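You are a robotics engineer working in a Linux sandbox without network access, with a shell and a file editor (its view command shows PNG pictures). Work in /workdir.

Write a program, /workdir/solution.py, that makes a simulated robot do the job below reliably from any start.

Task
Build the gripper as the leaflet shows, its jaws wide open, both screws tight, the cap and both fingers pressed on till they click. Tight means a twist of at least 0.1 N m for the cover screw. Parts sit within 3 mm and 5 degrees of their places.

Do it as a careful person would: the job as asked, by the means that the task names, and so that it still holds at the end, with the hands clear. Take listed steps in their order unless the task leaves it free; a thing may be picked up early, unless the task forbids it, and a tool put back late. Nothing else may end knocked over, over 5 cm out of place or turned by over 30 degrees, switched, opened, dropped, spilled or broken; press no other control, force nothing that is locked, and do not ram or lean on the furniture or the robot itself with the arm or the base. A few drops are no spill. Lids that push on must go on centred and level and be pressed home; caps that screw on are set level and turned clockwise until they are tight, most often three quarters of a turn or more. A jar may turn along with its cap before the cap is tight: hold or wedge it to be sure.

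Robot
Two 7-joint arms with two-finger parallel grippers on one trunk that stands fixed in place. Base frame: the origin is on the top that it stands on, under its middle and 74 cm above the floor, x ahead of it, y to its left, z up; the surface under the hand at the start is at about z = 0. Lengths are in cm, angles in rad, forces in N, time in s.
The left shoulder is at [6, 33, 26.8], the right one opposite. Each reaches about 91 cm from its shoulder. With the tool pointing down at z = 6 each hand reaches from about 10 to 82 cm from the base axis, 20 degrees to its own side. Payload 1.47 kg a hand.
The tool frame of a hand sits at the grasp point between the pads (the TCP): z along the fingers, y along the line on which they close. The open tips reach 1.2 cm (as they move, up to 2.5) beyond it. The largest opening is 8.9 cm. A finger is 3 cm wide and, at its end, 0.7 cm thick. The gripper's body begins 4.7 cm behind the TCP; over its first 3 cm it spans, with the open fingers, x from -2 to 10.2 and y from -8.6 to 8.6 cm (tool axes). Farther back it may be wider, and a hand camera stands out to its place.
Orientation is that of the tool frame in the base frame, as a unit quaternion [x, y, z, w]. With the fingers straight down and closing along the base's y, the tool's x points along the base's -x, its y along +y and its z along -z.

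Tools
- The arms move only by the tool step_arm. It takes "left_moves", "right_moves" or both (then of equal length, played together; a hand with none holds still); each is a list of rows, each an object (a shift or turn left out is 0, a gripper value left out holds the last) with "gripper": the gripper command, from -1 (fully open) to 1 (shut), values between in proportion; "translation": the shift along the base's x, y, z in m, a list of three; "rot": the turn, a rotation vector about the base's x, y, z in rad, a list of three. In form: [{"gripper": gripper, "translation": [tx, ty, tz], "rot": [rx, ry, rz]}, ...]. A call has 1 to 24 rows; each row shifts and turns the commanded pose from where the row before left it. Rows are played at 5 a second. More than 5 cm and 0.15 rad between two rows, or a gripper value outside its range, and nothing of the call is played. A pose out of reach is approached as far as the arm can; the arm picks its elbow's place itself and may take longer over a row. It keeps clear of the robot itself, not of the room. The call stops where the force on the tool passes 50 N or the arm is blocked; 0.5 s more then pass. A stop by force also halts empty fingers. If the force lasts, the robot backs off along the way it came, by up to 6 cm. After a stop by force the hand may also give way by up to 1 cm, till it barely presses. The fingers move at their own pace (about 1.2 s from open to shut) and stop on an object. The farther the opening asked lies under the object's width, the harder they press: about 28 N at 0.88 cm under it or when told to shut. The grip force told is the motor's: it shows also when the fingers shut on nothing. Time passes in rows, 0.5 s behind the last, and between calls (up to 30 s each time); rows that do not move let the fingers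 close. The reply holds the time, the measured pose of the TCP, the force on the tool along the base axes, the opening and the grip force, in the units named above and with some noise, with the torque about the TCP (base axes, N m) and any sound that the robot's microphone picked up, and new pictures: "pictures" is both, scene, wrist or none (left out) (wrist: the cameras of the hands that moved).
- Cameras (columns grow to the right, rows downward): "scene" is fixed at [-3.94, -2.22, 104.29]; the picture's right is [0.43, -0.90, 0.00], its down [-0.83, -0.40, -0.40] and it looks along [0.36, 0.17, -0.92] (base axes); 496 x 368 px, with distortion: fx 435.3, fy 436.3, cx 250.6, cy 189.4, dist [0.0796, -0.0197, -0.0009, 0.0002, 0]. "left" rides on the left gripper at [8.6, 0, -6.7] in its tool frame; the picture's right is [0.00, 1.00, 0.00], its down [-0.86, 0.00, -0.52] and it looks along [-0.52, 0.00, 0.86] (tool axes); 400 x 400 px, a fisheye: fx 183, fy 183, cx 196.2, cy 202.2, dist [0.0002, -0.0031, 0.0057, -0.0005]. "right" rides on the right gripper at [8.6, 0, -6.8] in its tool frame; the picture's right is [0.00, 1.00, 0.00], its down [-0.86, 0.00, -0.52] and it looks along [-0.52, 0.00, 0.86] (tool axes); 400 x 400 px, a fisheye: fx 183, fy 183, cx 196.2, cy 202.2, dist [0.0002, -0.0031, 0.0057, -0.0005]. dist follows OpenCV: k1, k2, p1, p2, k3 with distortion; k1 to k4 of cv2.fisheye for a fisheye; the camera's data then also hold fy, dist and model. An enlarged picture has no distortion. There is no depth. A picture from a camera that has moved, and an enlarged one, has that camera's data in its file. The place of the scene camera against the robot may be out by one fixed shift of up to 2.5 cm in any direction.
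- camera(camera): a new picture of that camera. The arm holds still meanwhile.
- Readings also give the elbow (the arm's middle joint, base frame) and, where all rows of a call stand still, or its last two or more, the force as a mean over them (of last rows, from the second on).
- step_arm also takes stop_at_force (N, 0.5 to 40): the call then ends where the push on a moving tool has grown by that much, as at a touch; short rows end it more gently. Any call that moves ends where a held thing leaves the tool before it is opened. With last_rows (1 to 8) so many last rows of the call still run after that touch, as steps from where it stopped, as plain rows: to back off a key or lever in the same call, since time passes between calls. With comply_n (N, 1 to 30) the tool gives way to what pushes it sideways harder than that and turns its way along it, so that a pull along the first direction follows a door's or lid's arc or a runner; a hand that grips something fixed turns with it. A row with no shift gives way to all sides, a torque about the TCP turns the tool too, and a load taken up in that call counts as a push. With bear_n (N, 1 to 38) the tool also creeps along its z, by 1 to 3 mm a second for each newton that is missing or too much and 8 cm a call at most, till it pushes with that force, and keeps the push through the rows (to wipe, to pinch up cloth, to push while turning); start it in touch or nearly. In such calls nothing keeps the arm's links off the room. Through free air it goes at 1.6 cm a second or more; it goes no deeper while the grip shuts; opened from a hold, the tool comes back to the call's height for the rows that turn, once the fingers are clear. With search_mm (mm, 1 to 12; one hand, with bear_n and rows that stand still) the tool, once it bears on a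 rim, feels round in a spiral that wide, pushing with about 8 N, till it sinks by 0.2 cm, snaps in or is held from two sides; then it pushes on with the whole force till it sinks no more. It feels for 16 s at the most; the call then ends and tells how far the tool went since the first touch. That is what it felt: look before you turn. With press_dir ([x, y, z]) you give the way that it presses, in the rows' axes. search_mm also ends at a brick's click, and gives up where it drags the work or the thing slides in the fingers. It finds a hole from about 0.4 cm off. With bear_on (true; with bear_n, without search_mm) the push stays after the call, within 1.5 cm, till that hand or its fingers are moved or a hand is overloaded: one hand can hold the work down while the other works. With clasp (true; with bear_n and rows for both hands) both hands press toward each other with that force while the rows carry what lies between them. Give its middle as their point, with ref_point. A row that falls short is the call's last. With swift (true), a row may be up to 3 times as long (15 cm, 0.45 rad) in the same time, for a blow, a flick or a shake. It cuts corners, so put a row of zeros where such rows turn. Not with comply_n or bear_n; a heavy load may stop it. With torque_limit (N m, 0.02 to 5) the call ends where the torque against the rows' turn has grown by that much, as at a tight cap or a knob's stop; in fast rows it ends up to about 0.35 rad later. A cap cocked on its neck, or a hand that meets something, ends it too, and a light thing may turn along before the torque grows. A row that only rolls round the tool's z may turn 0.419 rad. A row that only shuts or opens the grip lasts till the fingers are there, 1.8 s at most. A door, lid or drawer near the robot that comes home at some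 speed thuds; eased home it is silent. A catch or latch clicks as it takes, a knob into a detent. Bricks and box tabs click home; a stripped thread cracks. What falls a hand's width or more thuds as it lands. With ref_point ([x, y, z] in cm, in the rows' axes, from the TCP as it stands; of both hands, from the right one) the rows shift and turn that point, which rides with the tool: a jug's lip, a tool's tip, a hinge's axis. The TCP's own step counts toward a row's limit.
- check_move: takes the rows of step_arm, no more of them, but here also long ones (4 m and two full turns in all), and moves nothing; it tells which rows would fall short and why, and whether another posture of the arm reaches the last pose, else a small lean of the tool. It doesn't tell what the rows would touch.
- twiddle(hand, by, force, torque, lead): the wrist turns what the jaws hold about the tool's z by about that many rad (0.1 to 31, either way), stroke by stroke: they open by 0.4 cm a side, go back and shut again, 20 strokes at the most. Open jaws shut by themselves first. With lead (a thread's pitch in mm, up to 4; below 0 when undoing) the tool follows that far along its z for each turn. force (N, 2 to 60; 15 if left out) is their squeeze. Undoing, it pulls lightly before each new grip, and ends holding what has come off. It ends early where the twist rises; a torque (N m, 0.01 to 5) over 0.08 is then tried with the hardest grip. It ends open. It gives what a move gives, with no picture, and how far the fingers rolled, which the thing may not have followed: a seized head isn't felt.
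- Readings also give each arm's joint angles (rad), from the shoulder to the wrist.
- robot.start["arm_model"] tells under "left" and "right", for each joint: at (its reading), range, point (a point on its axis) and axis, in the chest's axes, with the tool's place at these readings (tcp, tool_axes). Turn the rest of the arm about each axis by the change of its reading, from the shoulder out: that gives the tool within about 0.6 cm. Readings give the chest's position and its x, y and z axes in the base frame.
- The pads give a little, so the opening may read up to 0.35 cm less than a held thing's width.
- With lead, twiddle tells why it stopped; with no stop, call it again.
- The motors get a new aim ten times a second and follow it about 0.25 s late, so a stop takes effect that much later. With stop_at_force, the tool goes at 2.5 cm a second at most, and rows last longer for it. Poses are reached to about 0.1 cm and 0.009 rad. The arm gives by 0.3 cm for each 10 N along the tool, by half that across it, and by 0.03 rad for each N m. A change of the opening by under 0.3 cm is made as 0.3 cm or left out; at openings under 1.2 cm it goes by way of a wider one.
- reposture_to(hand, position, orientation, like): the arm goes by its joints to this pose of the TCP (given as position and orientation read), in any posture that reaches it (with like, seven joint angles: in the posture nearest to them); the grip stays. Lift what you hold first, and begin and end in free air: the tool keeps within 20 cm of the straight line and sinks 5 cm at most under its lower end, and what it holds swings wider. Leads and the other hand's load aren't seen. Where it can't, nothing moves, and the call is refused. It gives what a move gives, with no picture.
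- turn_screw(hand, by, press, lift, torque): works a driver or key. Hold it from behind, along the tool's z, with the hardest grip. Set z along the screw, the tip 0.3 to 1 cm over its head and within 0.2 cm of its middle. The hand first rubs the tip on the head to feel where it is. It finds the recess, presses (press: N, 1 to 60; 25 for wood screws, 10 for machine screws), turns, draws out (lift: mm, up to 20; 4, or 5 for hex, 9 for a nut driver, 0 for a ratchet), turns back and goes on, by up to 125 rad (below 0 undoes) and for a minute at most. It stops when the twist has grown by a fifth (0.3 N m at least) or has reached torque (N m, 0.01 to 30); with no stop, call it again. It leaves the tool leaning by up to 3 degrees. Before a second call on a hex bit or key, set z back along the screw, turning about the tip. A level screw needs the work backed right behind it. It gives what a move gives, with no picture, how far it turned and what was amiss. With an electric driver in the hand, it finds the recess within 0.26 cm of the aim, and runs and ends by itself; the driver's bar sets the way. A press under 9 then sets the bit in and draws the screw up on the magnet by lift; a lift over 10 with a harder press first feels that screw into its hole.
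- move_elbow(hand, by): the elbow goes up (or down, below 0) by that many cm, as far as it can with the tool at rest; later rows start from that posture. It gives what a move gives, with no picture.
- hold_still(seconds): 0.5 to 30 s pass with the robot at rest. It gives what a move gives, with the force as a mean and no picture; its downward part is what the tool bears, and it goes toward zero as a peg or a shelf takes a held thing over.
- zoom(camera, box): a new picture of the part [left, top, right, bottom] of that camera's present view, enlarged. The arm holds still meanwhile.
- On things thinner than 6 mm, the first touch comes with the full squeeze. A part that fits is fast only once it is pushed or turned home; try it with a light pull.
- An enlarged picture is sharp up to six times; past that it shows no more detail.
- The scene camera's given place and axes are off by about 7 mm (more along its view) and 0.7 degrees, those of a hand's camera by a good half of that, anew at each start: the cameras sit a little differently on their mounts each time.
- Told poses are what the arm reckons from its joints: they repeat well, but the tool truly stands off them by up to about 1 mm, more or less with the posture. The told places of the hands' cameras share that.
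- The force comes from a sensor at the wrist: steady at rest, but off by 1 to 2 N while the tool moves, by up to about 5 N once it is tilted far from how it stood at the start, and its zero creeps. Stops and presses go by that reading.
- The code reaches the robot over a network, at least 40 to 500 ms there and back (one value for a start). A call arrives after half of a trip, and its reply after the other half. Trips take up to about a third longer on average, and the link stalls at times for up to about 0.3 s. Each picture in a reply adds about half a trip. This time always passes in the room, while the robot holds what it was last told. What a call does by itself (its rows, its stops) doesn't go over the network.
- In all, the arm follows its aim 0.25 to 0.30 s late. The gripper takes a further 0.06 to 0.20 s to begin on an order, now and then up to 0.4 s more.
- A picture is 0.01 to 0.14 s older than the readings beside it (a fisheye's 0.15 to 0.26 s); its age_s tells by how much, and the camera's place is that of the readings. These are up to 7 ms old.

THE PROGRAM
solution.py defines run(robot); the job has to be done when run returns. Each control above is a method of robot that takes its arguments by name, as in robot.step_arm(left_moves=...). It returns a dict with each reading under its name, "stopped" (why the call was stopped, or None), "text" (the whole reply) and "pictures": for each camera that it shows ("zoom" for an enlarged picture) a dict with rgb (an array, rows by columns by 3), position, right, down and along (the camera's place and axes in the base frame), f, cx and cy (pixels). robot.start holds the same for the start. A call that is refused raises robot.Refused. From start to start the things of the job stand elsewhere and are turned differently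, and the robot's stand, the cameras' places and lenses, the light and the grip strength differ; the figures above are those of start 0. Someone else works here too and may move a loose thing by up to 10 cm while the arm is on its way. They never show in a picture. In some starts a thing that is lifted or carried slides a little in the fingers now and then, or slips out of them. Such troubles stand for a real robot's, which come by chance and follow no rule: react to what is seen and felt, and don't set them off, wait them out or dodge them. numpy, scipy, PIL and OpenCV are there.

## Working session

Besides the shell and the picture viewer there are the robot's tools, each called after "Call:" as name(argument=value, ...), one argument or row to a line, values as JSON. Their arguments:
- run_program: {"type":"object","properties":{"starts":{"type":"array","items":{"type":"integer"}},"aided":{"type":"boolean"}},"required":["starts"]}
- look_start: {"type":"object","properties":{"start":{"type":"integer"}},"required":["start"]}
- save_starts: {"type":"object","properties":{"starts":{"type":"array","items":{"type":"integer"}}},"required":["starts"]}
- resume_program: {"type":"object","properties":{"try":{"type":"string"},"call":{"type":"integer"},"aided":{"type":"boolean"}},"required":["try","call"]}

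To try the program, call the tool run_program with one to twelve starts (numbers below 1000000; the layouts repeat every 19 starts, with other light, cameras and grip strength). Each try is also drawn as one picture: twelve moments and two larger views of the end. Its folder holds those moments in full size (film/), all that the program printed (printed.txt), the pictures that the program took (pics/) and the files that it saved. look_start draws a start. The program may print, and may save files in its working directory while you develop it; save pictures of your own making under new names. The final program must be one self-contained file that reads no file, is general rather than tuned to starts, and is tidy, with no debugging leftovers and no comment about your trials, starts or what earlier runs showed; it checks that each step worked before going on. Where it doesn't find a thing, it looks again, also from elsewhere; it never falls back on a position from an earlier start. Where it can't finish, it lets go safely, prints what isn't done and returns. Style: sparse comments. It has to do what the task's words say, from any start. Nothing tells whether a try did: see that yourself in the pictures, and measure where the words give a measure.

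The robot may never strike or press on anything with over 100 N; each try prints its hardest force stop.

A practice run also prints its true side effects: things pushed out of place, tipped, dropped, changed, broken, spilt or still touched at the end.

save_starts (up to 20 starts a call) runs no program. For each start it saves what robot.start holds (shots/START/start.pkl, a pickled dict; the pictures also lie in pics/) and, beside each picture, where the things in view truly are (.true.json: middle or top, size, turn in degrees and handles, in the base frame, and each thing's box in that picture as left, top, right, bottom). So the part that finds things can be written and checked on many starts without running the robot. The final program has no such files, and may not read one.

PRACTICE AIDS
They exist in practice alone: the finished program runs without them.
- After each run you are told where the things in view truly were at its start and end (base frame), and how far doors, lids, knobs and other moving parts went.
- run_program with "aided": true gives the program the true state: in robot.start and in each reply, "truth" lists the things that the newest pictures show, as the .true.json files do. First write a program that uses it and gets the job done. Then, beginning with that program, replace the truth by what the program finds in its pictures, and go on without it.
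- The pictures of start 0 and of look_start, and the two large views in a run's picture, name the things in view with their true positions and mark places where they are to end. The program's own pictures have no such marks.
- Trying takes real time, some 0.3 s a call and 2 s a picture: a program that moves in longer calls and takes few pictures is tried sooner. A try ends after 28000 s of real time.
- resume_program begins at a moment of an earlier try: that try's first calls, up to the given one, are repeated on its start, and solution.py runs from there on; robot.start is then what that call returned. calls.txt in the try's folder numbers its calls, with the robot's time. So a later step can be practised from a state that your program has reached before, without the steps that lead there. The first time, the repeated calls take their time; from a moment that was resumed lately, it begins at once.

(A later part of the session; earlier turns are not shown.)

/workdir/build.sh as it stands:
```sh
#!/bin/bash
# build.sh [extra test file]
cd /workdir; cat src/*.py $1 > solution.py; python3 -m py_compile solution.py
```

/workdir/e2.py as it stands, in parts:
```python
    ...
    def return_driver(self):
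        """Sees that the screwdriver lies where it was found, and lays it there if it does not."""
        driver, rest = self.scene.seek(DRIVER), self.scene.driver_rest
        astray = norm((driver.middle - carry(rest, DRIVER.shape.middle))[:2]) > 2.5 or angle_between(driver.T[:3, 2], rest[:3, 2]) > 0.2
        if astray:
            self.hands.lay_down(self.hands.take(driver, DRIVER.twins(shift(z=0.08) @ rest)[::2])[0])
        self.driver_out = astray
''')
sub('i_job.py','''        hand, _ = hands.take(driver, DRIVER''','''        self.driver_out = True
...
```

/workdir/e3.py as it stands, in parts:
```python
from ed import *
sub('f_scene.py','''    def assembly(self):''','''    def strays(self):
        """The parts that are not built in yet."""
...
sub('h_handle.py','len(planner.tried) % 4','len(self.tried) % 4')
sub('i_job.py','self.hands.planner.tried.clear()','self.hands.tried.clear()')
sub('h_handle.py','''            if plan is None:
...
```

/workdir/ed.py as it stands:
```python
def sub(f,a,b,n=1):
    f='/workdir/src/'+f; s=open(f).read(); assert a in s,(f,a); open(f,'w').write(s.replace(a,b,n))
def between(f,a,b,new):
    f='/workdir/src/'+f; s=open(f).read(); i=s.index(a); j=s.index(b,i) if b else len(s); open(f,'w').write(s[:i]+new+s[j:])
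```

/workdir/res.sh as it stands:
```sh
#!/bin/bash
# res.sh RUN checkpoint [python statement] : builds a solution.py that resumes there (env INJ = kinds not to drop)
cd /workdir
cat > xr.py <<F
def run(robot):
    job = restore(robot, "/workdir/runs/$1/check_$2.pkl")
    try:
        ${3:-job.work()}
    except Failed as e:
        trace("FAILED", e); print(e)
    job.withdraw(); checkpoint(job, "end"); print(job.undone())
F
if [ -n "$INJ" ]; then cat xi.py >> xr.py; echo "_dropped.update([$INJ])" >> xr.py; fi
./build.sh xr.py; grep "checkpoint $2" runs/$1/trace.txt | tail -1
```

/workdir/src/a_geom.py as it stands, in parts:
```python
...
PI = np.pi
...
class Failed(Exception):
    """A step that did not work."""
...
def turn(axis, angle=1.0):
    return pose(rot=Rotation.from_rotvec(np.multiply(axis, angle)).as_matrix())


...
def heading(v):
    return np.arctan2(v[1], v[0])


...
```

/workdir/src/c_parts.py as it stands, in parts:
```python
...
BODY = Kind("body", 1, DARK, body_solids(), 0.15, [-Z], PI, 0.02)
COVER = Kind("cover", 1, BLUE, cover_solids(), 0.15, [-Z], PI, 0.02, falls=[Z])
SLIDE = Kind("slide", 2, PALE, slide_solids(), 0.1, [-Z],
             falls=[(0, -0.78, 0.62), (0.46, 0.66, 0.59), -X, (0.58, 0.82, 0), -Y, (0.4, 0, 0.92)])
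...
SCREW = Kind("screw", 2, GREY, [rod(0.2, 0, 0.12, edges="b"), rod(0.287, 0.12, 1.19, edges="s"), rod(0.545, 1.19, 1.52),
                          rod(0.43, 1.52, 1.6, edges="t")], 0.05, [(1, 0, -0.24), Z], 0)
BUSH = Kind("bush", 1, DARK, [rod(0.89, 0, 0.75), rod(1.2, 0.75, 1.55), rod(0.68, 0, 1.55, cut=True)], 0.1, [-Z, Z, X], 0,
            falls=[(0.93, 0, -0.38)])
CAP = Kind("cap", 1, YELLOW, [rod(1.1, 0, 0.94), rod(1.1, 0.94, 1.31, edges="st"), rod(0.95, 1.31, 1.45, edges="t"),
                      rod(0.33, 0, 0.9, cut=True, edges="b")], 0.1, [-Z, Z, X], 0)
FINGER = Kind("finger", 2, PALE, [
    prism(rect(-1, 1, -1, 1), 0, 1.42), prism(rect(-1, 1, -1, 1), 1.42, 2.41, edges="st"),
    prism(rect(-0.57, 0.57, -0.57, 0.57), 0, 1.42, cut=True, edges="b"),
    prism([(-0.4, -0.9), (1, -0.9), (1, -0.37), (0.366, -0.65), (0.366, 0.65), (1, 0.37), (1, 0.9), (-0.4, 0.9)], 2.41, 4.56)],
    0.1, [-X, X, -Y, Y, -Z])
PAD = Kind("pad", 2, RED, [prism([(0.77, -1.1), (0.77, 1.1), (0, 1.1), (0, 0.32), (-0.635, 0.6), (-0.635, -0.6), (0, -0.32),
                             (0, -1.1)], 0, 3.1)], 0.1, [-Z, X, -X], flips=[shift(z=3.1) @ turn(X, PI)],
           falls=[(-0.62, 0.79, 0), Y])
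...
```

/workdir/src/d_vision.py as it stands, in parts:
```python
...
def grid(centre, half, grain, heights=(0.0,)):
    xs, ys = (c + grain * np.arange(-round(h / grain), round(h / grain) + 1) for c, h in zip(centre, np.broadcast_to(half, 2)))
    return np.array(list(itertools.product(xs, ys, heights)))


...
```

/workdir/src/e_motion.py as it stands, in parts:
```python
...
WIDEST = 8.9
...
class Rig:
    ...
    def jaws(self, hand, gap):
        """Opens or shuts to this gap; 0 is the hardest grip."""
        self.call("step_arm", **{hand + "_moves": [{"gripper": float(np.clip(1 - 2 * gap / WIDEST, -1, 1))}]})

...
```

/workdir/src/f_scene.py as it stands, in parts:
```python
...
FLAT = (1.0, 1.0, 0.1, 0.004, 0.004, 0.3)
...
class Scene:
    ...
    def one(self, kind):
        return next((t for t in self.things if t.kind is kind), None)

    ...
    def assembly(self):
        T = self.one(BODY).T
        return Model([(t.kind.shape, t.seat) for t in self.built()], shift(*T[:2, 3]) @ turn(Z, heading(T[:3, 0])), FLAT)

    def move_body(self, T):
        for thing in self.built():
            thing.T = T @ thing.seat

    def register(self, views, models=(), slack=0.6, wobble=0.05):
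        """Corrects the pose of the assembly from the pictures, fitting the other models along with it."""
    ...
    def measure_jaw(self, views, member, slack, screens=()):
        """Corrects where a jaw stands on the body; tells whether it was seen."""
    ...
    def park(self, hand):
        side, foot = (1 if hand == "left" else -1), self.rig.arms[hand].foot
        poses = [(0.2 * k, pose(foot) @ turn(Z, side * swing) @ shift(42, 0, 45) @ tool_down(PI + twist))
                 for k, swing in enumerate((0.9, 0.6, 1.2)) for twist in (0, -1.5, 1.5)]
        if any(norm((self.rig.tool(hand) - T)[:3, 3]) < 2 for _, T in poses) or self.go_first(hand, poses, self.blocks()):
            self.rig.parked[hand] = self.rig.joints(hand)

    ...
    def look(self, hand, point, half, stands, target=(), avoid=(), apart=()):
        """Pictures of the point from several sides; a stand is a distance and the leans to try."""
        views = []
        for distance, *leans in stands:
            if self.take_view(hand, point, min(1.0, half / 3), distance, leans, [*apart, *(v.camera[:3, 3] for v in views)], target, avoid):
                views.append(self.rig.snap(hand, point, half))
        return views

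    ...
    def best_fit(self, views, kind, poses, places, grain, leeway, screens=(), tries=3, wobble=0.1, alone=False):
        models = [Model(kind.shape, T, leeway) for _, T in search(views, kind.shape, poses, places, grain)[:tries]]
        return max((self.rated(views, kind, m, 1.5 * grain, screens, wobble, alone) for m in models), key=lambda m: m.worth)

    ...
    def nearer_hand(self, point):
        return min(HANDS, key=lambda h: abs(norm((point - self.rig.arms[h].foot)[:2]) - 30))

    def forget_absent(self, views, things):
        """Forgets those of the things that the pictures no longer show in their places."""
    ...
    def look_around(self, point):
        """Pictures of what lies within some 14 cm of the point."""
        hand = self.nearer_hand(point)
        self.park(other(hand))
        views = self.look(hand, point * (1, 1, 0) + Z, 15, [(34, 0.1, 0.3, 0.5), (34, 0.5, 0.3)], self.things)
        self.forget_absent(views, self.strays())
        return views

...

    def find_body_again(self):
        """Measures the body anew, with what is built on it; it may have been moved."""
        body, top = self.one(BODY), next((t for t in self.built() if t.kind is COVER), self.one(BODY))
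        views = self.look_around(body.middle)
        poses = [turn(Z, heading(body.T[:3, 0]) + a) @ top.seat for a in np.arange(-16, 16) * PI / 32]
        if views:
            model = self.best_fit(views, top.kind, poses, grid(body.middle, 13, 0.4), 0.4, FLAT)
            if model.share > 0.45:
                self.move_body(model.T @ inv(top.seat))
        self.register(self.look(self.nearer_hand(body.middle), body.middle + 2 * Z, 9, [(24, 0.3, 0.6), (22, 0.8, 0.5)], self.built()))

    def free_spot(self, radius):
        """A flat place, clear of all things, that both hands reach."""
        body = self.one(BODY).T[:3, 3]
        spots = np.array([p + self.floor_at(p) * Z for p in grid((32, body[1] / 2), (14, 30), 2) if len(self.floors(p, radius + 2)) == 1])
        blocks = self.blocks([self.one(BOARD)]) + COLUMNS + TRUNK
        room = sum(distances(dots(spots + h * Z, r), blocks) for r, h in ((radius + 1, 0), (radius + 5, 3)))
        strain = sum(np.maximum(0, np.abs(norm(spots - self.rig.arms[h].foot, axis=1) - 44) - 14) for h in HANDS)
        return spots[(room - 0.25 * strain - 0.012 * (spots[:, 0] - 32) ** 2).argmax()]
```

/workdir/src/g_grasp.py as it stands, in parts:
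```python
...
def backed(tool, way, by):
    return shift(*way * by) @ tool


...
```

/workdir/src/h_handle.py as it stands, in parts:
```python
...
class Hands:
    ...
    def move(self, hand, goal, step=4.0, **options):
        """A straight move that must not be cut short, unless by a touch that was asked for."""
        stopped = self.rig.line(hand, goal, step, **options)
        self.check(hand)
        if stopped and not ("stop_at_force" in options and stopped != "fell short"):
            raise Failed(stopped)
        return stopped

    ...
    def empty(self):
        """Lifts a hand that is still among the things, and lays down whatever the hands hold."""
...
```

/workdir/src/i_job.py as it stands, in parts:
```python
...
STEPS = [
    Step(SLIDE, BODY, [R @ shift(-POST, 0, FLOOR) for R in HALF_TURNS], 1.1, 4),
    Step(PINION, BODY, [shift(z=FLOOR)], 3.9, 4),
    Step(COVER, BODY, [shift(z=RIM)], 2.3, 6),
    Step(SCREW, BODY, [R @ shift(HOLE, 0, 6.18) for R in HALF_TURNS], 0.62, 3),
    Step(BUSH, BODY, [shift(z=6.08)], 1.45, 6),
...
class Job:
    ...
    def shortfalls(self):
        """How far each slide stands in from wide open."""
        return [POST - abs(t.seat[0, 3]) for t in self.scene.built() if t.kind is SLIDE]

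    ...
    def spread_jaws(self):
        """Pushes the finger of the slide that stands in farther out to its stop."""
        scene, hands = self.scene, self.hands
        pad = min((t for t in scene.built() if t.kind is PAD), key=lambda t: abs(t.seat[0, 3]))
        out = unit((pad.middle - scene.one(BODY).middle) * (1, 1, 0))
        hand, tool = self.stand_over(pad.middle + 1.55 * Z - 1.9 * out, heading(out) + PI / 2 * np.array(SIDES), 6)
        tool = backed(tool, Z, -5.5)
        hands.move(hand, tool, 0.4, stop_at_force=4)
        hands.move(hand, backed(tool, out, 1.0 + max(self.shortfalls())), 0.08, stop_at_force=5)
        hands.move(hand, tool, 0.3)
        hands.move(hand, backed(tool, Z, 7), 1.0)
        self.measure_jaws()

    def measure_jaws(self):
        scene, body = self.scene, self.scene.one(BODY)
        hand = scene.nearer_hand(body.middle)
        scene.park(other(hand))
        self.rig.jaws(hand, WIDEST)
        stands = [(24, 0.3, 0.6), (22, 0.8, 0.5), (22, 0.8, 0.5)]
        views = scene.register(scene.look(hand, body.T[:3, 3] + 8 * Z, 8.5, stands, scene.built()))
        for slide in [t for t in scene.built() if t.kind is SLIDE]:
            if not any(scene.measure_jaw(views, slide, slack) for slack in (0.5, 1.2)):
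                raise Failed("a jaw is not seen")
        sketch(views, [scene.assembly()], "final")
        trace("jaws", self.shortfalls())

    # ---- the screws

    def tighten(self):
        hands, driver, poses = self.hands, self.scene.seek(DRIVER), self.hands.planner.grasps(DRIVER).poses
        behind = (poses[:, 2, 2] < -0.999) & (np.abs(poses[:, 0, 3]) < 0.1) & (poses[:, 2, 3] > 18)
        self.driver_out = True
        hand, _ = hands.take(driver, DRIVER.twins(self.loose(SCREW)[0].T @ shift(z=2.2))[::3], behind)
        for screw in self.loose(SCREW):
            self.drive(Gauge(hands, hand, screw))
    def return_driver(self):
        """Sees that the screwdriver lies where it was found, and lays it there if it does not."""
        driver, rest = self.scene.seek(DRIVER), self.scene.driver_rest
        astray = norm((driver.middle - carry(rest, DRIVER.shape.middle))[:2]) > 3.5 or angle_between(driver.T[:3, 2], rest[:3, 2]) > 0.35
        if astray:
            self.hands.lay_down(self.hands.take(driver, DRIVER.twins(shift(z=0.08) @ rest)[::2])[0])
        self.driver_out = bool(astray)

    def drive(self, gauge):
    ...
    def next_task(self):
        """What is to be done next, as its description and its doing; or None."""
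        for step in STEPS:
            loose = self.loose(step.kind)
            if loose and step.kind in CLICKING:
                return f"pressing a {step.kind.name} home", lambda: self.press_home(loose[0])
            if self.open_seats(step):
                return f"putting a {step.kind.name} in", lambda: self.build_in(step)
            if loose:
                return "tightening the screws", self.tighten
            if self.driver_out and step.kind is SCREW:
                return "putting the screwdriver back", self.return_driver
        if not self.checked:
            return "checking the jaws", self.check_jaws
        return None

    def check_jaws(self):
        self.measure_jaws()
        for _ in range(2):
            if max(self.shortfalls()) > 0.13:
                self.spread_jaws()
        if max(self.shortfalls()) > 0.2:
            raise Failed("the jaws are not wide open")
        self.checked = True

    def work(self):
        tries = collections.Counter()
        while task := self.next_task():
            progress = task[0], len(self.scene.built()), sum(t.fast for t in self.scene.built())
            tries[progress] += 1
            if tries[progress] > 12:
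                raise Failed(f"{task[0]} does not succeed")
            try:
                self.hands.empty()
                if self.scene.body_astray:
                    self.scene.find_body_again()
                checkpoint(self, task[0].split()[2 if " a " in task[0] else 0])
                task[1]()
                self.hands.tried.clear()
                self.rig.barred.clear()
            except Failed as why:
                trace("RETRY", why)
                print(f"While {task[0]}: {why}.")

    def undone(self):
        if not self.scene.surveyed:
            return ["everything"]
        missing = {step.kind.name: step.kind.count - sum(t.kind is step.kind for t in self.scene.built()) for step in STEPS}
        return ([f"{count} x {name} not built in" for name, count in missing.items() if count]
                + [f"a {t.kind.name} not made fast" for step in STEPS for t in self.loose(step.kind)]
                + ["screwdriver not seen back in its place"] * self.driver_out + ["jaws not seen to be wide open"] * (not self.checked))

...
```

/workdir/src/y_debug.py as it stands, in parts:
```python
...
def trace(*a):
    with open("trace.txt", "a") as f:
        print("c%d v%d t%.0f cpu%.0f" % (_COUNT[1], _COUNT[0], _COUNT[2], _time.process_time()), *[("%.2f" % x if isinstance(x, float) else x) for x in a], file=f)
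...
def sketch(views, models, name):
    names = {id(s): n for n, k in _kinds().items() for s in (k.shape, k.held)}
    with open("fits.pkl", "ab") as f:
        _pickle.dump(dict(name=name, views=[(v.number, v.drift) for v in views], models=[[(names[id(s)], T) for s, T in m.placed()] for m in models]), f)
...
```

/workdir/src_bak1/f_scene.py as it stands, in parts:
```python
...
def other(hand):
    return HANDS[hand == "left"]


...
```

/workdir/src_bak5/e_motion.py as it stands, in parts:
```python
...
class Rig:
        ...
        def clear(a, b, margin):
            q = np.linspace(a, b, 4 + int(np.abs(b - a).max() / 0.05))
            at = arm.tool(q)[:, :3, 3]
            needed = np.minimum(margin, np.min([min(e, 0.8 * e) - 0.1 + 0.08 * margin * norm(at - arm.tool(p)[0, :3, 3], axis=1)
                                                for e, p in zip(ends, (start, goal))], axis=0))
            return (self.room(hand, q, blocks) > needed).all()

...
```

```bash
cd /workdir; python3 - <<'E'
from ed import *
between('f_scene.py', '''    def find_body_again(self):''', '''    def free_spot(''', '''    def review(self):
        """Measures the assembly and its jaws anew, and checks that no part has left it."""
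        body, built = self.one(BODY), self.built()
        hand = self.nearer_hand(body.middle)
        self.park(other(hand))
        self.rig.jaws(hand, WIDEST)
        views = self.register(self.look(hand, body.T[:3, 3] + 8 * Z, 8.5, [(24, 0.3, 0.6), (22, 0.8, 0.5), (22, 0.8, 0.5)], built))
        seen = [any(self.measure_jaw(views, t, slack) for slack in (0.5, 1.2)) for t in built if t.kind is SLIDE]
        self.forget_absent(views, [t for t in built if t.kind in (SCREW, BUSH, CAP, FINGER, PAD)])
        sketch(views, [self.assembly()], "final")
        if self.built() != built or not all(seen):
            raise Failed("a part is not seen where it was built in")

    def find_body_again(self):
        """Finds the body, which may have been moved, with what is built on it."""
        body, top = self.one(BODY), next((t for t in self.built() if t.kind is COVER), self.one(BODY))
        views = self.look_around(body.middle)
        poses = [turn(Z, heading(body.T[:3, 0]) + a) @ top.seat for a in np.arange(-16, 16) * PI / 32]
        if views:
            model = self.best_fit(views, top.kind, poses, grid(body.middle, 13, 0.4), 0.4, FLAT)
            if model.share > 0.45:
                self.move_body(model.T @ inv(top.seat))
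        self.review()

''')
between('i_job.py', '''    def measure_jaws(self):''', '''    # ---- the screws''', '')
sub('i_job.py', '''        hands.move(hand, backed(tool, Z, 7), 1.0)
        self.measure_jaws()
''', '''        hands.move(hand, backed(tool, Z, 7), 1.0)

    def check_jaws(self):
        self.scene.review()
        for _ in range(2):
            trace("jaws", self.shortfalls())
            if max(self.shortfalls()) > 0.13:
                self.spread_jaws()
                self.scene.review()
        if max(self.shortfalls()) > 0.2:
            raise Failed("the jaws are not wide open")
        self.checked = True
''')
between('i_job.py', '''    def check_jaws(self):
        self.measure_jaws()''', '''    def work(self):''', '')
sub('i_job.py', '''        for step in STEPS:
            loose = self.loose(step.kind)
''', '''        if self.scene.body_astray:
            return "looking the assembly over", self.scene.find_body_again
        for step in STEPS:
            loose = self.loose(step.kind)
''')
sub('i_job.py', '''                if self.scene.body_astray:
                    self.scene.find_body_again()
''','')
sub('i_job.py', '''                print(f"While {task[0]}: {why}.")
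''','''                print(f"While {task[0]}: {why}.")
                self.scene.body_astray |= tries[progress] % 4 == 0
''')
sub('i_job.py','''        self.driver_out = bool(astray)
''','''        self.driver_out = astray
''')
sub('i_job.py','''                + ["screwdriver not seen back in its place"] * self.driver_out + ["jaws not seen to be wide open"] * (not self.checked))''',
'''                + [text for text, applies in (("screwdriver not seen back in its place", self.driver_out),
                                              ("jaws not seen to be wide open", not self.checked)) if applies])''')
E
sed -n '/def next_task/,$p' src/i_job.py; ./res.sh 031_start39 pad_1367
```

```text
    def next_task(self):
        """What is to be done next, as its description and its doing; or None."""
        if self.scene.body_astray:
            return "looking the assembly over", self.scene.find_body_again
        for step in STEPS:
            loose = self.loose(step.kind)
            if loose and step.kind in CLICKING:
                return f"pressing a {step.kind.name} home", lambda: self.press_home(loose[0])
            if self.open_seats(step):
                return f"putting a {step.kind.name} in", lambda: self.build_in(step)
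            if loose:
                return "tightening the screws", self.tighten
            if self.driver_out and step.kind is SCREW:
                return "putting the screwdriver back", self.return_driver
        if not self.checked:
            return "checking the jaws", self.check_jaws
        return None

    def work(self):
        tries = collections.Counter()
        while task := self.next_task():
            progress = task[0], len(self.scene.built()), sum(t.fast for t in self.scene.built())
            tries[progress] += 1
            if tries[progress] > 12:
                raise Failed(f"{task[0]} does not succeed")
            try:
                self.hands.empty()
                checkpoint(self, task[0].split()[2 if " a " in task[0] else 0])
                task[1]()
                self.hands.tried.clear()
                self.rig.barred.clear()
            except Failed as why:
                trace("RETRY", why)
                print(f"While {task[0]}: {why}.")
                self.scene.body_astray |= tries[progress] % 4 == 0

    def undone(self):
        if not self.scene.surveyed:
            return ["everything"]
        missing = {step.kind.name: step.kind.count - sum(t.kind is step.kind for t in self.scene.built()) for step in STEPS}
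        return ([f"{count} x {name} not built in" for name, count in missing.items() if count]
                + [f"a {t.kind.name} not made fast" for step in STEPS for t in self.loose(step.kind)]
                + [text for text, applies in (("screwdriver not seen back in its place", self.driver_out),
                                              ("jaws not seen to be wide open", not self.checked)) if applies])

    def withdraw(self):
        """Lets go of what is held and takes both hands away."""
        for action in (self.hands.empty, self.hands.empty, self.hands.abandon, lambda: self.scene.park("left"), lambda: self.scene.park("right")):
            try:
                action()
            except Failed as why:
                print("While withdrawing:", why)


def run(robot):
    job = Job(robot)
    try:
        job.scene.survey()
        job.work()
    except Failed as why:
        print("Stopped:", why)
    job.withdraw()
    print("Not done: " + "; ".join(job.undone()) if job.undone() else "The gripper is built.")
c1367 v346 t2467 cpu261 checkpoint pad_1367
```

```bash
cd /workdir; python3 - <<'E'
from ed import *
sub('i_job.py', '''                task[1]()
                self.hands.tried.clear()
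                self.rig.barred.clear()
''', '''                task[1]()
''')
sub('i_job.py', '''            try:
                self.hands.empty()
                checkpoint''', '''            if tries[progress] == 1 and not self.scene.body_astray:
                self.hands.tried.clear()
                self.rig.barred.clear()
            try:
                self.hands.empty()
                checkpoint''')
E
./res.sh 031_start39 pad_1367
```

```text
c1367 v346 t2467 cpu261 checkpoint pad_1367
```

Call:
resume_program(
  try="031_start39",
  call=1367,
)

```text
start 39: the program ran to its end; ended at 3360 s after 568 calls; force stops 0; side effects: none; picture: runs/033_start39/film.png
truly, at the start (base frame, cm): gripper body middle [31.6, 7.5, 4.4], turned -85.0 degrees; toothed slide middle [27.5, 38.6, 2.6], turned -88.0 degrees; red finger pad middle [36.6, 23.5, 2.5], turned -124.0 degrees; toothed slide middle [47.2, -2.7, 1.7], turned -74.0 degrees; red finger pad middle [23.7, -2.7, 1.6], turned -38.0 degrees; brass pinion middle [43.2, 11.0, 1.3], turned -114.0 degrees; blue slotted cover middle [35.3, -18.5, 1.3], turned -90.0 degrees; flanged bush middle [23.6, -7.8, 0.8], turned 146.0 degrees; gripper finger middle [21.6, 42.3, 1.9], turned 150.0 degrees; gripper finger middle [31.5, 45.1, 1.9], turned 115.0 degrees; yellow shaft cap middle [21.4, -24.0, 0.7], turned 131.0 degrees; cover screw middle [37.4, -2.4, 0.4], turned 179.0 degrees; cover screw middle [22.2, 3.3, 0.4], turned 138.0 degrees; jaw board middle [34.7, 33.4, 0.5], turned -88.0 degrees; cross screwdriver middle [44.3, -21.5, 2.4], turned -90.0 degrees; cover board middle [36.8, -21.5, 0.9], turned -90.0 degrees
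truly, at the end (base frame, cm): gripper body middle [31.7, 7.6, 4.4], turned -85.0 degrees; toothed slide middle [31.6, 9.4, 6.7], turned -85.0 degrees; red finger pad middle [31.9, 4.3, 10.9], turned 95.0 degrees; red finger pad middle [31.4, 10.7, 10.9], turned -84.0 degrees; blue slotted cover middle [31.7, 7.6, 6.5], turned 95.0 degrees; flanged bush middle [31.7, 7.5, 6.9], turned -14.0 degrees; gripper finger middle [32.0, 3.2, 9.3], turned 95.0 degrees; gripper finger middle [31.3, 11.9, 9.3], turned -85.0 degrees; yellow shaft cap middle [31.7, 7.6, 8.5], turned 51.0 degrees; cover screw middle [32.2, 1.6, 6.5], turned -42.0 degrees; cover screw middle [31.2, 13.5, 6.5], turned 79.0 degrees
While putting a pad in: the body is not where it was.
While looking the assembly over: a part is not seen where it was built in.
While putting a cap in: no way to take the cap as it lay.
[]
```

```bash
cd /workdir; ./build.sh; cp -r src src_bak6
```

```text
(no output)
```

Call:
run_program(
  starts=[21,23,25,27,29,30,31],
)

```text
start 21: the program ran to its end; ended at 2089 s after 1052 calls; force stops 0; side effects: none; picture: runs/034_start21/film.png
truly, at the start (base frame, cm): gripper body middle [23.7, 8.4, 4.4], turned -92.0 degrees; toothed slide middle [20.0, 37.4, 2.6], turned -91.0 degrees; red finger pad middle [10.9, 10.1, 1.6], turned -5.0 degrees; toothed slide middle [19.0, 48.8, 1.7], turned -130.0 degrees; red finger pad middle [33.5, 13.7, 1.6], turned 63.0 degrees; brass pinion middle [29.0, -5.1, 1.3], turned -102.0 degrees; blue slotted cover middle [25.3, -18.5, 1.3], turned -90.0 degrees; flanged bush middle [34.2, 0.4, 0.8], turned 77.0 degrees; gripper finger middle [30.1, 25.7, 1.9], turned -126.0 degrees; gripper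 finger middle [39.7, 9.8, 1.0], turned -102.0 degrees; yellow shaft cap middle [12.2, -39.7, 0.7], turned -121.0 degrees; cover screw middle [22.2, -33.9, 0.8], turned -113.0 degrees; cover screw middle [22.3, -42.6, 0.4], turned -170.0 degrees; gripper leaflet middle [52.3, 5.0, 13.3], turned -90.0 degrees; cross screwdriver middle [34.3, -21.5, 2.4], turned -90.0 degrees; jaw board middle [27.0, 31.9, 0.5], turned -91.0 degrees
truly, at the end (base frame, cm): gripper body middle [23.7, 8.5, 4.4], turned -92.0 degrees; toothed slide middle [23.8, 10.3, 6.7], turned -92.0 degrees; red finger pad middle [10.9, 10.1, 1.6], turned -5.0 degrees; toothed slide middle [23.7, 6.7, 6.7], turned 89.0 degrees; red finger pad middle [33.5, 13.7, 1.6], turned 63.0 degrees; brass pinion middle [23.7, 8.5, 6.3], turned -92.0 degrees; blue slotted cover middle [23.7, 8.5, 6.5], turned 88.0 degrees; flanged bush middle [23.8, 8.5, 6.9], turned 36.0 degrees; gripper finger middle [30.1, 25.7, 1.9], turned -126.0 degrees; gripper finger middle [39.7, 9.8, 1.0], turned -102.0 degrees; cover screw middle [23.9, 14.5, 6.5], turned -169.0 degrees; cover screw middle [23.6, 2.5, 6.5], turned -107.0 degrees
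While putting a screw in: no clear way.
While putting a cap in: no clear way.
While putting a cap in: no clear way.
While putting a cap in: no clear way.
While putting a cap in: fell short.
While putting a cap in: no clear way.
While putting a cap in: fell short.
While putting a cap in: fell short.
While putting a cap in: no clear way.
While putting a cap in: fell short.
While putting a cap in: no clear way.
While putting a cap in: no clear way.
While putting a cap in: fell short.
Stopped: putting a cap in does not succeed
Not done: 1 x cap not built in; 2 x finger not built in; 2 x pad not built in; jaws not seen to be wide open

start 23: the program ran to its end; ended at 2051 s after 1116 calls; force stops 0; side effects: none; picture: runs/034_start23/film.png
truly, at the start (base frame, cm): gripper body middle [32.5, -3.0, 4.4], turned -102.0 degrees; toothed slide middle [22.1, 27.5, 2.6], turned -83.0 degrees; red finger pad middle [30.2, 11.4, 2.5], turned 167.0 degrees; toothed slide middle [26.7, 37.9, 1.7], turned -94.0 degrees; red finger pad middle [13.5, 23.5, 1.6], turned -60.0 degrees; brass pinion middle [18.6, -10.0, 1.3], turned 12.0 degrees; blue slotted cover middle [30.3, -28.5, 1.3], turned -90.0 degrees; flanged bush middle [18.8, -4.7, 0.8], turned -60.0 degrees; gripper finger middle [44.1, 11.3, 1.4], turned -56.0 degrees; gripper finger middle [38.8, -9.3, 1.0], turned -168.0 degrees; yellow shaft cap middle [7.5, -42.0, 0.7], turned -75.0 degrees; cover screw middle [40.1, -16.9, 0.4], turned -172.0 degrees; cover screw middle [26.8, -43.1, 1.3], turned -25.0 degrees; cross screwdriver middle [39.3, -31.5, 2.4], turned -90.0 degrees; gripper leaflet middle [58.1, -6.7, 13.3], turned -89.0 degrees; cover board middle [31.8, -31.5,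 0.9], turned -90.0 degrees
truly, at the end (base frame, cm): gripper body middle [32.4, -3.1, 4.4], turned -102.0 degrees; toothed slide middle [32.1, -4.9, 6.7], turned 78.0 degrees; red finger pad middle [33.1, 0.0, 10.9], turned -102.0 degrees; toothed slide middle [32.8, -1.3, 6.7], turned -102.0 degrees; red finger pad middle [31.8, -6.2, 10.9], turned 78.0 degrees; brass pinion middle [32.4, -3.1, 6.3], turned 41.0 degrees; blue slotted cover middle [32.4, -3.1, 6.5], turned 78.0 degrees; flanged bush middle [32.4, -3.1, 6.9], turned 91.0 degrees; gripper finger middle [33.3, 1.1, 9.3], turned -102.0 degrees; gripper finger middle [31.5, -7.3, 9.3], turned 78.0 degrees; yellow shaft cap middle [32.4, -3.1, 8.5], turned -101.0 degrees; cover screw middle [31.1, -9.0, 6.5], turned -102.0 degrees; cover screw middle [33.6, 2.7, 6.5], turned 72.0 degrees; hose chart middle [41.6, 87.0, 13.3], turned -90.0 degrees
While putting a slide in: no grip on the slide.
While putting a cap in: fell short.
While putting a cap in: no clear way.
While putting a finger in: the finger had to be laid down first.
While putting a finger in: the finger had to be laid down first.
The gripper is built.

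start 25: the program ran to its end; ended at 3374 s after 2096 calls; force stops 0; side effects: none; picture: runs/034_start25/film.png
truly, at the start (base frame, cm): gripper body middle [33.0, -0.3, 4.4], turned -99.0 degrees; toothed slide middle [28.0, 33.6, 2.6], turned -93.0 degrees; red finger pad middle [45.1, 29.2, 2.5], turned -134.0 degrees; toothed slide middle [44.4, -5.3, 1.7], turned 36.0 degrees; red finger pad middle [61.2, 32.8, 1.6], turned 131.0 degrees; brass pinion middle [45.9, 10.2, 1.3], turned 153.0 degrees; blue slotted cover middle [35.3, -23.5, 1.3], turned -90.0 degrees; flanged bush middle [34.9, -45.4, 0.8], turned -40.0 degrees; gripper finger middle [34.7, 41.1, 1.4], turned 87.0 degrees; gripper finger middle [18.6, 18.7, 1.0], turned 180.0 degrees; yellow shaft cap middle [53.2, -27.0, 0.7], turned 43.0 degrees; cover screw middle [21.0, -36.0, 0.4], turned 31.0 degrees; cover screw middle [22.6, -18.2, 0.8], turned -178.0 degrees; cross screwdriver middle [44.3, -26.5, 2.4], turned -90.0 degrees; cover board middle [36.8, -26.5, 0.9], turned -90.0 degrees; gripper leaflet middle [63.2, 2.6, 13.3], turned -90.0 degrees
truly, at the end (base frame, cm): gripper body middle [33.0, -0.3, 4.4], turned -100.0 degrees; toothed slide middle [32.7, -1.7, 6.7], turned 80.0 degrees; red finger pad middle [33.4, 2.4, 10.9], turned -100.0 degrees; toothed slide middle [33.2, 1.0, 6.7], turned -100.0 degrees; red finger pad middle [32.5, -3.1, 10.9], turned 80.0 degrees; brass pinion middle [33.0, -0.3, 6.3], turned 133.0 degrees; blue slotted cover middle [33.0, -0.3, 6.5], turned -100.0 degrees; flanged bush middle [33.0, -0.3, 6.9], turned -158.0 degrees; gripper finger middle [32.3, -4.2, 9.3], turned 80.0 degrees; gripper finger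 middle [33.6, 3.5, 9.3], turned -100.0 degrees; yellow shaft cap middle [33.0, -0.3, 8.5], turned 173.0 degrees; cover screw middle [31.9, -6.2, 6.5], turned -134.0 degrees; cover screw middle [34.0, 5.6, 6.5], turned 68.0 degrees
While putting a screw in: the screw had to be laid down first.
While putting a screw in: the screw had to be laid down first.
While tightening the screws: fell short.
While putting a finger in: the finger had to be laid down first.
While putting a finger in: no finger found.
While putting a finger in: a thing left the jaws.
While putting a finger in: the finger had to be laid down first.
While checking the jaws: the jaws are not wide open.
While checking the jaws: the jaws are not wide open.
While checking the jaws: the jaws are not wide open.
While checking the jaws: the jaws are not wide open.
While checking the jaws: the jaws are not wide open.
While checking the jaws: the jaws are not wide open.
While checking the jaws: the jaws are not wide open.
While checking the jaws: the jaws are not wide open.
While checking the jaws: the jaws are not wide open.
While checking the jaws: the jaws are not wide open.
While checking the jaws: the jaws are not wide open.
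While checking the jaws: the jaws are not wide open.
Stopped: checking the jaws does not succeed
Not done: jaws not seen to be wide open

start 27: the program ran to its end; ended at 1189 s after 656 calls; force stops 0; side effects: none; picture: runs/034_start27/film.png
truly, at the start (base frame, cm): gripper body middle [37.5, -22.3, 4.4], turned -92.0 degrees; toothed slide middle [29.8, 12.0, 2.6], turned -90.0 degrees; red finger pad middle [38.8, -11.8, 1.6], turned -134.0 degrees; toothed slide middle [11.3, 2.1, 1.7], turned 87.0 degrees; red finger pad middle [37.4, 18.4, 2.5], turned -71.0 degrees; brass pinion middle [22.9, -54.5, 1.9], turned -114.0 degrees; blue slotted cover middle [35.3, -43.5, 1.3], turned -90.0 degrees; flanged bush middle [39.9, -54.0, 1.7], turned 99.0 degrees; gripper finger middle [19.9, -15.0, 1.0], turned 145.0 degrees; gripper finger middle [21.1, -4.6, 1.0], turned -118.0 degrees; yellow shaft cap middle [20.5, -62.4, 0.7], turned 114.0 degrees; cover screw middle [28.6, -27.3, 0.4], turned -17.0 degrees; cover screw middle [16.0, -55.6, 0.4], turned 64.0 degrees; cover board middle [36.8, -46.5, 0.9], turned -90.0 degrees; jaw board middle [36.8, 6.5, 0.5], turned -90.0 degrees; cross screwdriver middle [44.3, -46.5, 2.4], turned -90.0 degrees
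truly, at the end (base frame, cm): gripper body middle [37.6, -22.3, 4.4], turned -92.0 degrees; toothed slide middle [37.7, -20.5, 6.7], turned -92.0 degrees; red finger pad middle [38.8, -11.8, 1.6], turned -134.0 degrees; toothed slide middle [37.6, -23.9, 6.7], turned 88.0 degrees; red finger pad middle [37.4, 18.4, 2.5], turned -71.0 degrees; brass pinion middle [37.6, -22.3, 6.3], turned -17.0 degrees; blue slotted cover middle [37.6, -22.3, 6.5], turned -92.0 degrees; flanged bush middle [39.9, -54.0, 1.7], turned 99.0 degrees; gripper finger middle [17.5, -15.8, 1.0], turned 102.0 degrees; gripper finger middle [21.1, -4.6, 1.0], turned -118.0 degrees; yellow shaft cap middle [20.5, -62.4, 0.7], turned 114.0 degrees; cover screw middle [37.8, -16.3, 6.5], turned 49.0 degrees; cover screw middle [37.4, -28.3, 6.5], turned -78.0 degrees; hose chart middle [46.6, 72.0, 13.3], turned -90.0 degrees; air test panel middle [26.3, 72.0, 2.1], turned -90.0 degrees
While tightening the screws: the screwdriver had to be laid down first.
While putting the screwdriver back: no place to lay the screwdriver down.
While putting the screwdriver back: no place to lay the screwdriver down.
While putting the screwdriver back: no place to lay the screwdriver down.
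While putting the screwdriver back: no place to lay the screwdriver down.
While looking the assembly over: no place to lay the screwdriver down.
While looking the assembly over: no place to lay the screwdriver down.
While looking the assembly over: no place to lay the screwdriver down.
While looking the assembly over: no place to lay the screwdriver down.
While looking the assembly over: no place to lay the screwdriver down.
While looking the assembly over: no place to lay the screwdriver down.
While looking the assembly over: no place to lay the screwdriver down.
While looking the assembly over: no place to lay the screwdriver down.
While looking the assembly over: no place to lay the screwdriver down.
While looking the assembly over: no place to lay the screwdriver down.
While looking the assembly over: no place to lay the screwdriver down.
While looking the assembly over: no place to lay the screwdriver down.
Stopped: looking the assembly over does not succeed
While withdrawing: no place to lay the screwdriver down
While withdrawing: no place to lay the screwdriver down
Not done: 1 x bush not built in; 1 x cap not built in; 2 x finger not built in; 2 x pad not built in; screwdriver not seen back in its place; jaws not seen to be wide open

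start 29: the program ran to its end; ended at 1682 s after 930 calls; force stops 0; side effects: none; picture: runs/034_start29/film.png
truly, at the start (base frame, cm): gripper body middle [30.4, -2.3, 4.4], turned -93.0 degrees; toothed slide middle [27.5, 32.5, 2.6], turned -89.0 degrees; red finger pad middle [13.8, 18.8, 1.6], turned 46.0 degrees; toothed slide middle [24.3, 45.9, 1.7], turned -67.0 degrees; red finger pad middle [39.6, 36.5, 2.5], turned -107.0 degrees; brass pinion middle [35.7, 8.4, 1.3], turned 86.0 degrees; blue slotted cover middle [35.6, -22.9, 1.3], turned -90.0 degrees; flanged bush middle [14.0, -41.6, 0.8], turned 16.0 degrees; gripper finger middle [25.7, 25.0, 1.9], turned -51.0 degrees; gripper finger middle [19.1, 18.9, 1.1], turned -169.0 degrees; yellow shaft cap middle [40.0, 0.6, 0.7], turned -131.0 degrees; cover screw middle [24.6, -46.4, 0.4], turned -147.0 degrees; cover screw middle [5.1, -17.1, 0.4], turned 158.0 degrees; cross screwdriver middle [44.6, -25.9, 2.4], turned -90.0 degrees; gripper leaflet middle [61.9, 3.5, 13.3], turned -90.0 degrees; jaw board middle [34.6, 27.1, 0.5], turned -89.0 degrees
truly, at the end (base frame, cm): gripper body middle [30.4, -2.3, 4.4], turned -93.0 degrees; toothed slide middle [30.4, -4.2, 6.7], turned 87.0 degrees; red finger pad middle [30.3, -5.5, 10.9], turned 87.0 degrees; toothed slide middle [30.5, -0.5, 6.7], turned -94.0 degrees; red finger pad middle [30.6, 0.9, 10.9], turned -93.0 degrees; brass pinion middle [30.5, -2.3, 6.3], turned -56.0 degrees; blue slotted cover middle [30.5, -2.3, 6.5], turned -93.0 degrees; flanged bush middle [30.5, -2.3, 6.9], turned -166.0 degrees; gripper finger middle [30.3, -6.7, 9.3], turned 87.0 degrees; gripper finger middle [30.7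, 2.0, 9.3], turned -93.0 degrees; yellow shaft cap middle [30.4, -2.3, 8.5], turned 65.0 degrees; cover screw middle [30.1, -8.3, 6.5], turned -107.0 degrees; cover screw middle [30.8, 3.7, 6.5], turned 65.0 degrees
While putting a screw in: the screw had to be laid down first.
While putting a finger in: the finger had to be laid down first.
The gripper is built.

start 30: the program ran to its end; ended at 1688 s after 999 calls; force stops 0; side effects: none; picture: runs/034_start30/film.png
truly, at the start (base frame, cm): gripper body middle [31.8, 8.9, 4.4], turned -116.0 degrees; toothed slide middle [29.2, 38.4, 2.6], turned -93.0 degrees; red finger pad middle [49.5, 8.3, 1.6], turned -84.0 degrees; toothed slide middle [28.8, 47.2, 2.0], turned 17.0 degrees; red finger pad middle [29.2, 23.4, 2.5], turned 78.0 degrees; brass pinion middle [21.5, -37.3, 1.3], turned 140.0 degrees; blue slotted cover middle [35.3, -18.5, 1.3], turned -90.0 degrees; flanged bush middle [17.2, -1.6, 0.8], turned -167.0 degrees; gripper finger middle [42.6, 43.7, 1.9], turned 10.0 degrees; gripper finger middle [34.5, -5.4, 1.0], turned 71.0 degrees; yellow shaft cap middle [39.7, -32.7, 1.6], turned 15.0 degrees; cover screw middle [28.0, -6.8, 0.4], turned -65.0 degrees; cover screw middle [35.1, -40.5, 0.4], turned -33.0 degrees; gripper leaflet middle [63.1, 6.9, 13.3], turned -90.0 degrees; cross screwdriver middle [44.3, -21.5, 2.4], turned -90.0 degrees; cover board middle [36.8, -21.5, 0.9], turned -90.0 degrees
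truly, at the end (base frame, cm): gripper body middle [31.9, 8.9, 4.4], turned -116.0 degrees; toothed slide middle [32.6, 10.4, 6.7], turned -116.0 degrees; red finger pad middle [30.5, 6.0, 10.9], turned 63.0 degrees; toothed slide middle [31.1, 7.3, 6.7], turned 64.0 degrees; red finger pad middle [33.3, 11.6, 10.9], turned -115.0 degrees; brass pinion middle [31.9, 8.9, 6.3], turned -78.0 degrees; blue slotted cover middle [31.9, 8.9, 6.5], turned 64.0 degrees; flanged bush middle [31.9, 8.9, 6.9], turned 170.0 degrees; gripper finger middle [33.7, 12.7, 9.3], turned -116.0 degrees; gripper finger middle [30.0, 5.0, 9.3], turned 64.0 degrees; yellow shaft cap middle [31.9, 8.9, 8.5], turned 99.0 degrees; cover screw middle [34.5, 14.3, 6.5], turned 7.0 degrees; cover screw middle [29.3, 3.5, 6.5], turned -117.0 degrees
While putting a finger in: the finger does not go in.
The gripper is built.

start 31: the program ran to its end; ended at 4482 s after 2377 calls; force stops 0; side effects: none; picture: runs/034_start31/film.png
truly, at the start (base frame, cm): gripper body middle [35.5, 13.6, 4.4], turned -83.0 degrees; toothed slide middle [26.4, 40.9, 2.6], turned -89.0 degrees; red finger pad middle [39.1, 50.8, 1.6], turned -109.0 degrees; toothed slide middle [34.3, 29.1, 2.6], turned -167.0 degrees; red finger pad middle [20.8, 14.7, 1.6], turned -59.0 degrees; brass pinion middle [18.3, -30.0, 1.3], turned 99.0 degrees; blue slotted cover middle [35.3, -13.5, 1.3], turned -90.0 degrees; flanged bush middle [21.2, -20.2, 0.8], turned -76.0 degrees; gripper finger middle [33.9, 45.1, 1.9], turned 76.0 degrees; gripper finger middle [40.9, 27.9, 1.9], turned 93.0 degrees; yellow shaft cap middle [11.8, -6.1, 0.7], turned 26.0 degrees; cover screw middle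 [20.9, 7.0, 0.4], turned 91.0 degrees; cover screw middle [40.0, -33.7, 0.4], turned 67.0 degrees; jaw board middle [33.5, 35.6, 0.5], turned -89.0 degrees; cross screwdriver middle [44.3, -16.5, 2.4], turned -90.0 degrees; gripper leaflet middle [63.0, 6.1, 13.3], turned -89.0 degrees
truly, at the end (base frame, cm): gripper body middle [35.3, 13.6, 4.4], turned -88.0 degrees; toothed slide middle [35.2, 15.4, 6.7], turned -88.0 degrees; red finger pad middle [35.4, 11.5, 10.9], turned 92.0 degrees; toothed slide middle [35.4, 12.8, 6.7], turned 92.0 degrees; red finger pad middle [35.1, 16.8, 10.9], turned -88.0 degrees; blue slotted cover middle [35.3, 13.6, 6.5], turned -88.0 degrees; flanged bush middle [35.3, 13.6, 6.9], turned 152.0 degrees; gripper finger middle [35.1, 17.9, 9.3], turned -88.0 degrees; gripper finger middle [35.5, 10.3, 9.3], turned 92.0 degrees; yellow shaft cap middle [35.3, 13.6, 8.5], turned 118.0 degrees; cover screw middle [35.0, 19.6, 6.5], turned 21.0 degrees; cover screw middle [35.5, 7.6, 6.5], turned -142.0 degrees
While putting a pinion in: a thing left the jaws.
While putting a pinion in: the body is not where it was.
While putting a pinion in: the pinion does not go in.
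While putting a pinion in: the pinion does not go in.
While putting a pinion in: the pinion does not go in.
While putting a pinion in: the pinion does not go in.
While putting a pinion in: the pinion does not go in.
While putting a pinion in: a thing left the jaws.
While putting a pinion in: the pinion does not go in.
While putting a screw in: a thing left the jaws.
While tightening the screws: fell short.
While tightening the screws: fell short.
While putting a bush in: the bush had to be laid down first.
While putting a bush in: a thing left the jaws.
While putting a bush in: the bush had to be laid down first.
While checking the jaws: the jaws are not wide open.
While checking the jaws: the jaws are not wide open.
While checking the jaws: the jaws are not wide open.
While checking the jaws: the jaws are not wide open.
While checking the jaws: the jaws are not wide open.
While checking the jaws: the jaws are not wide open.
While checking the jaws: the jaws are not wide open.
While checking the jaws: the jaws are not wide open.
While checking the jaws: the jaws are not wide open.
While checking the jaws: the jaws are not wide open.
While checking the jaws: the jaws are not wide open.
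While checking the jaws: the jaws are not wide open.
Stopped: checking the jaws does not succeed
Not done: jaws not seen to be wide open
```

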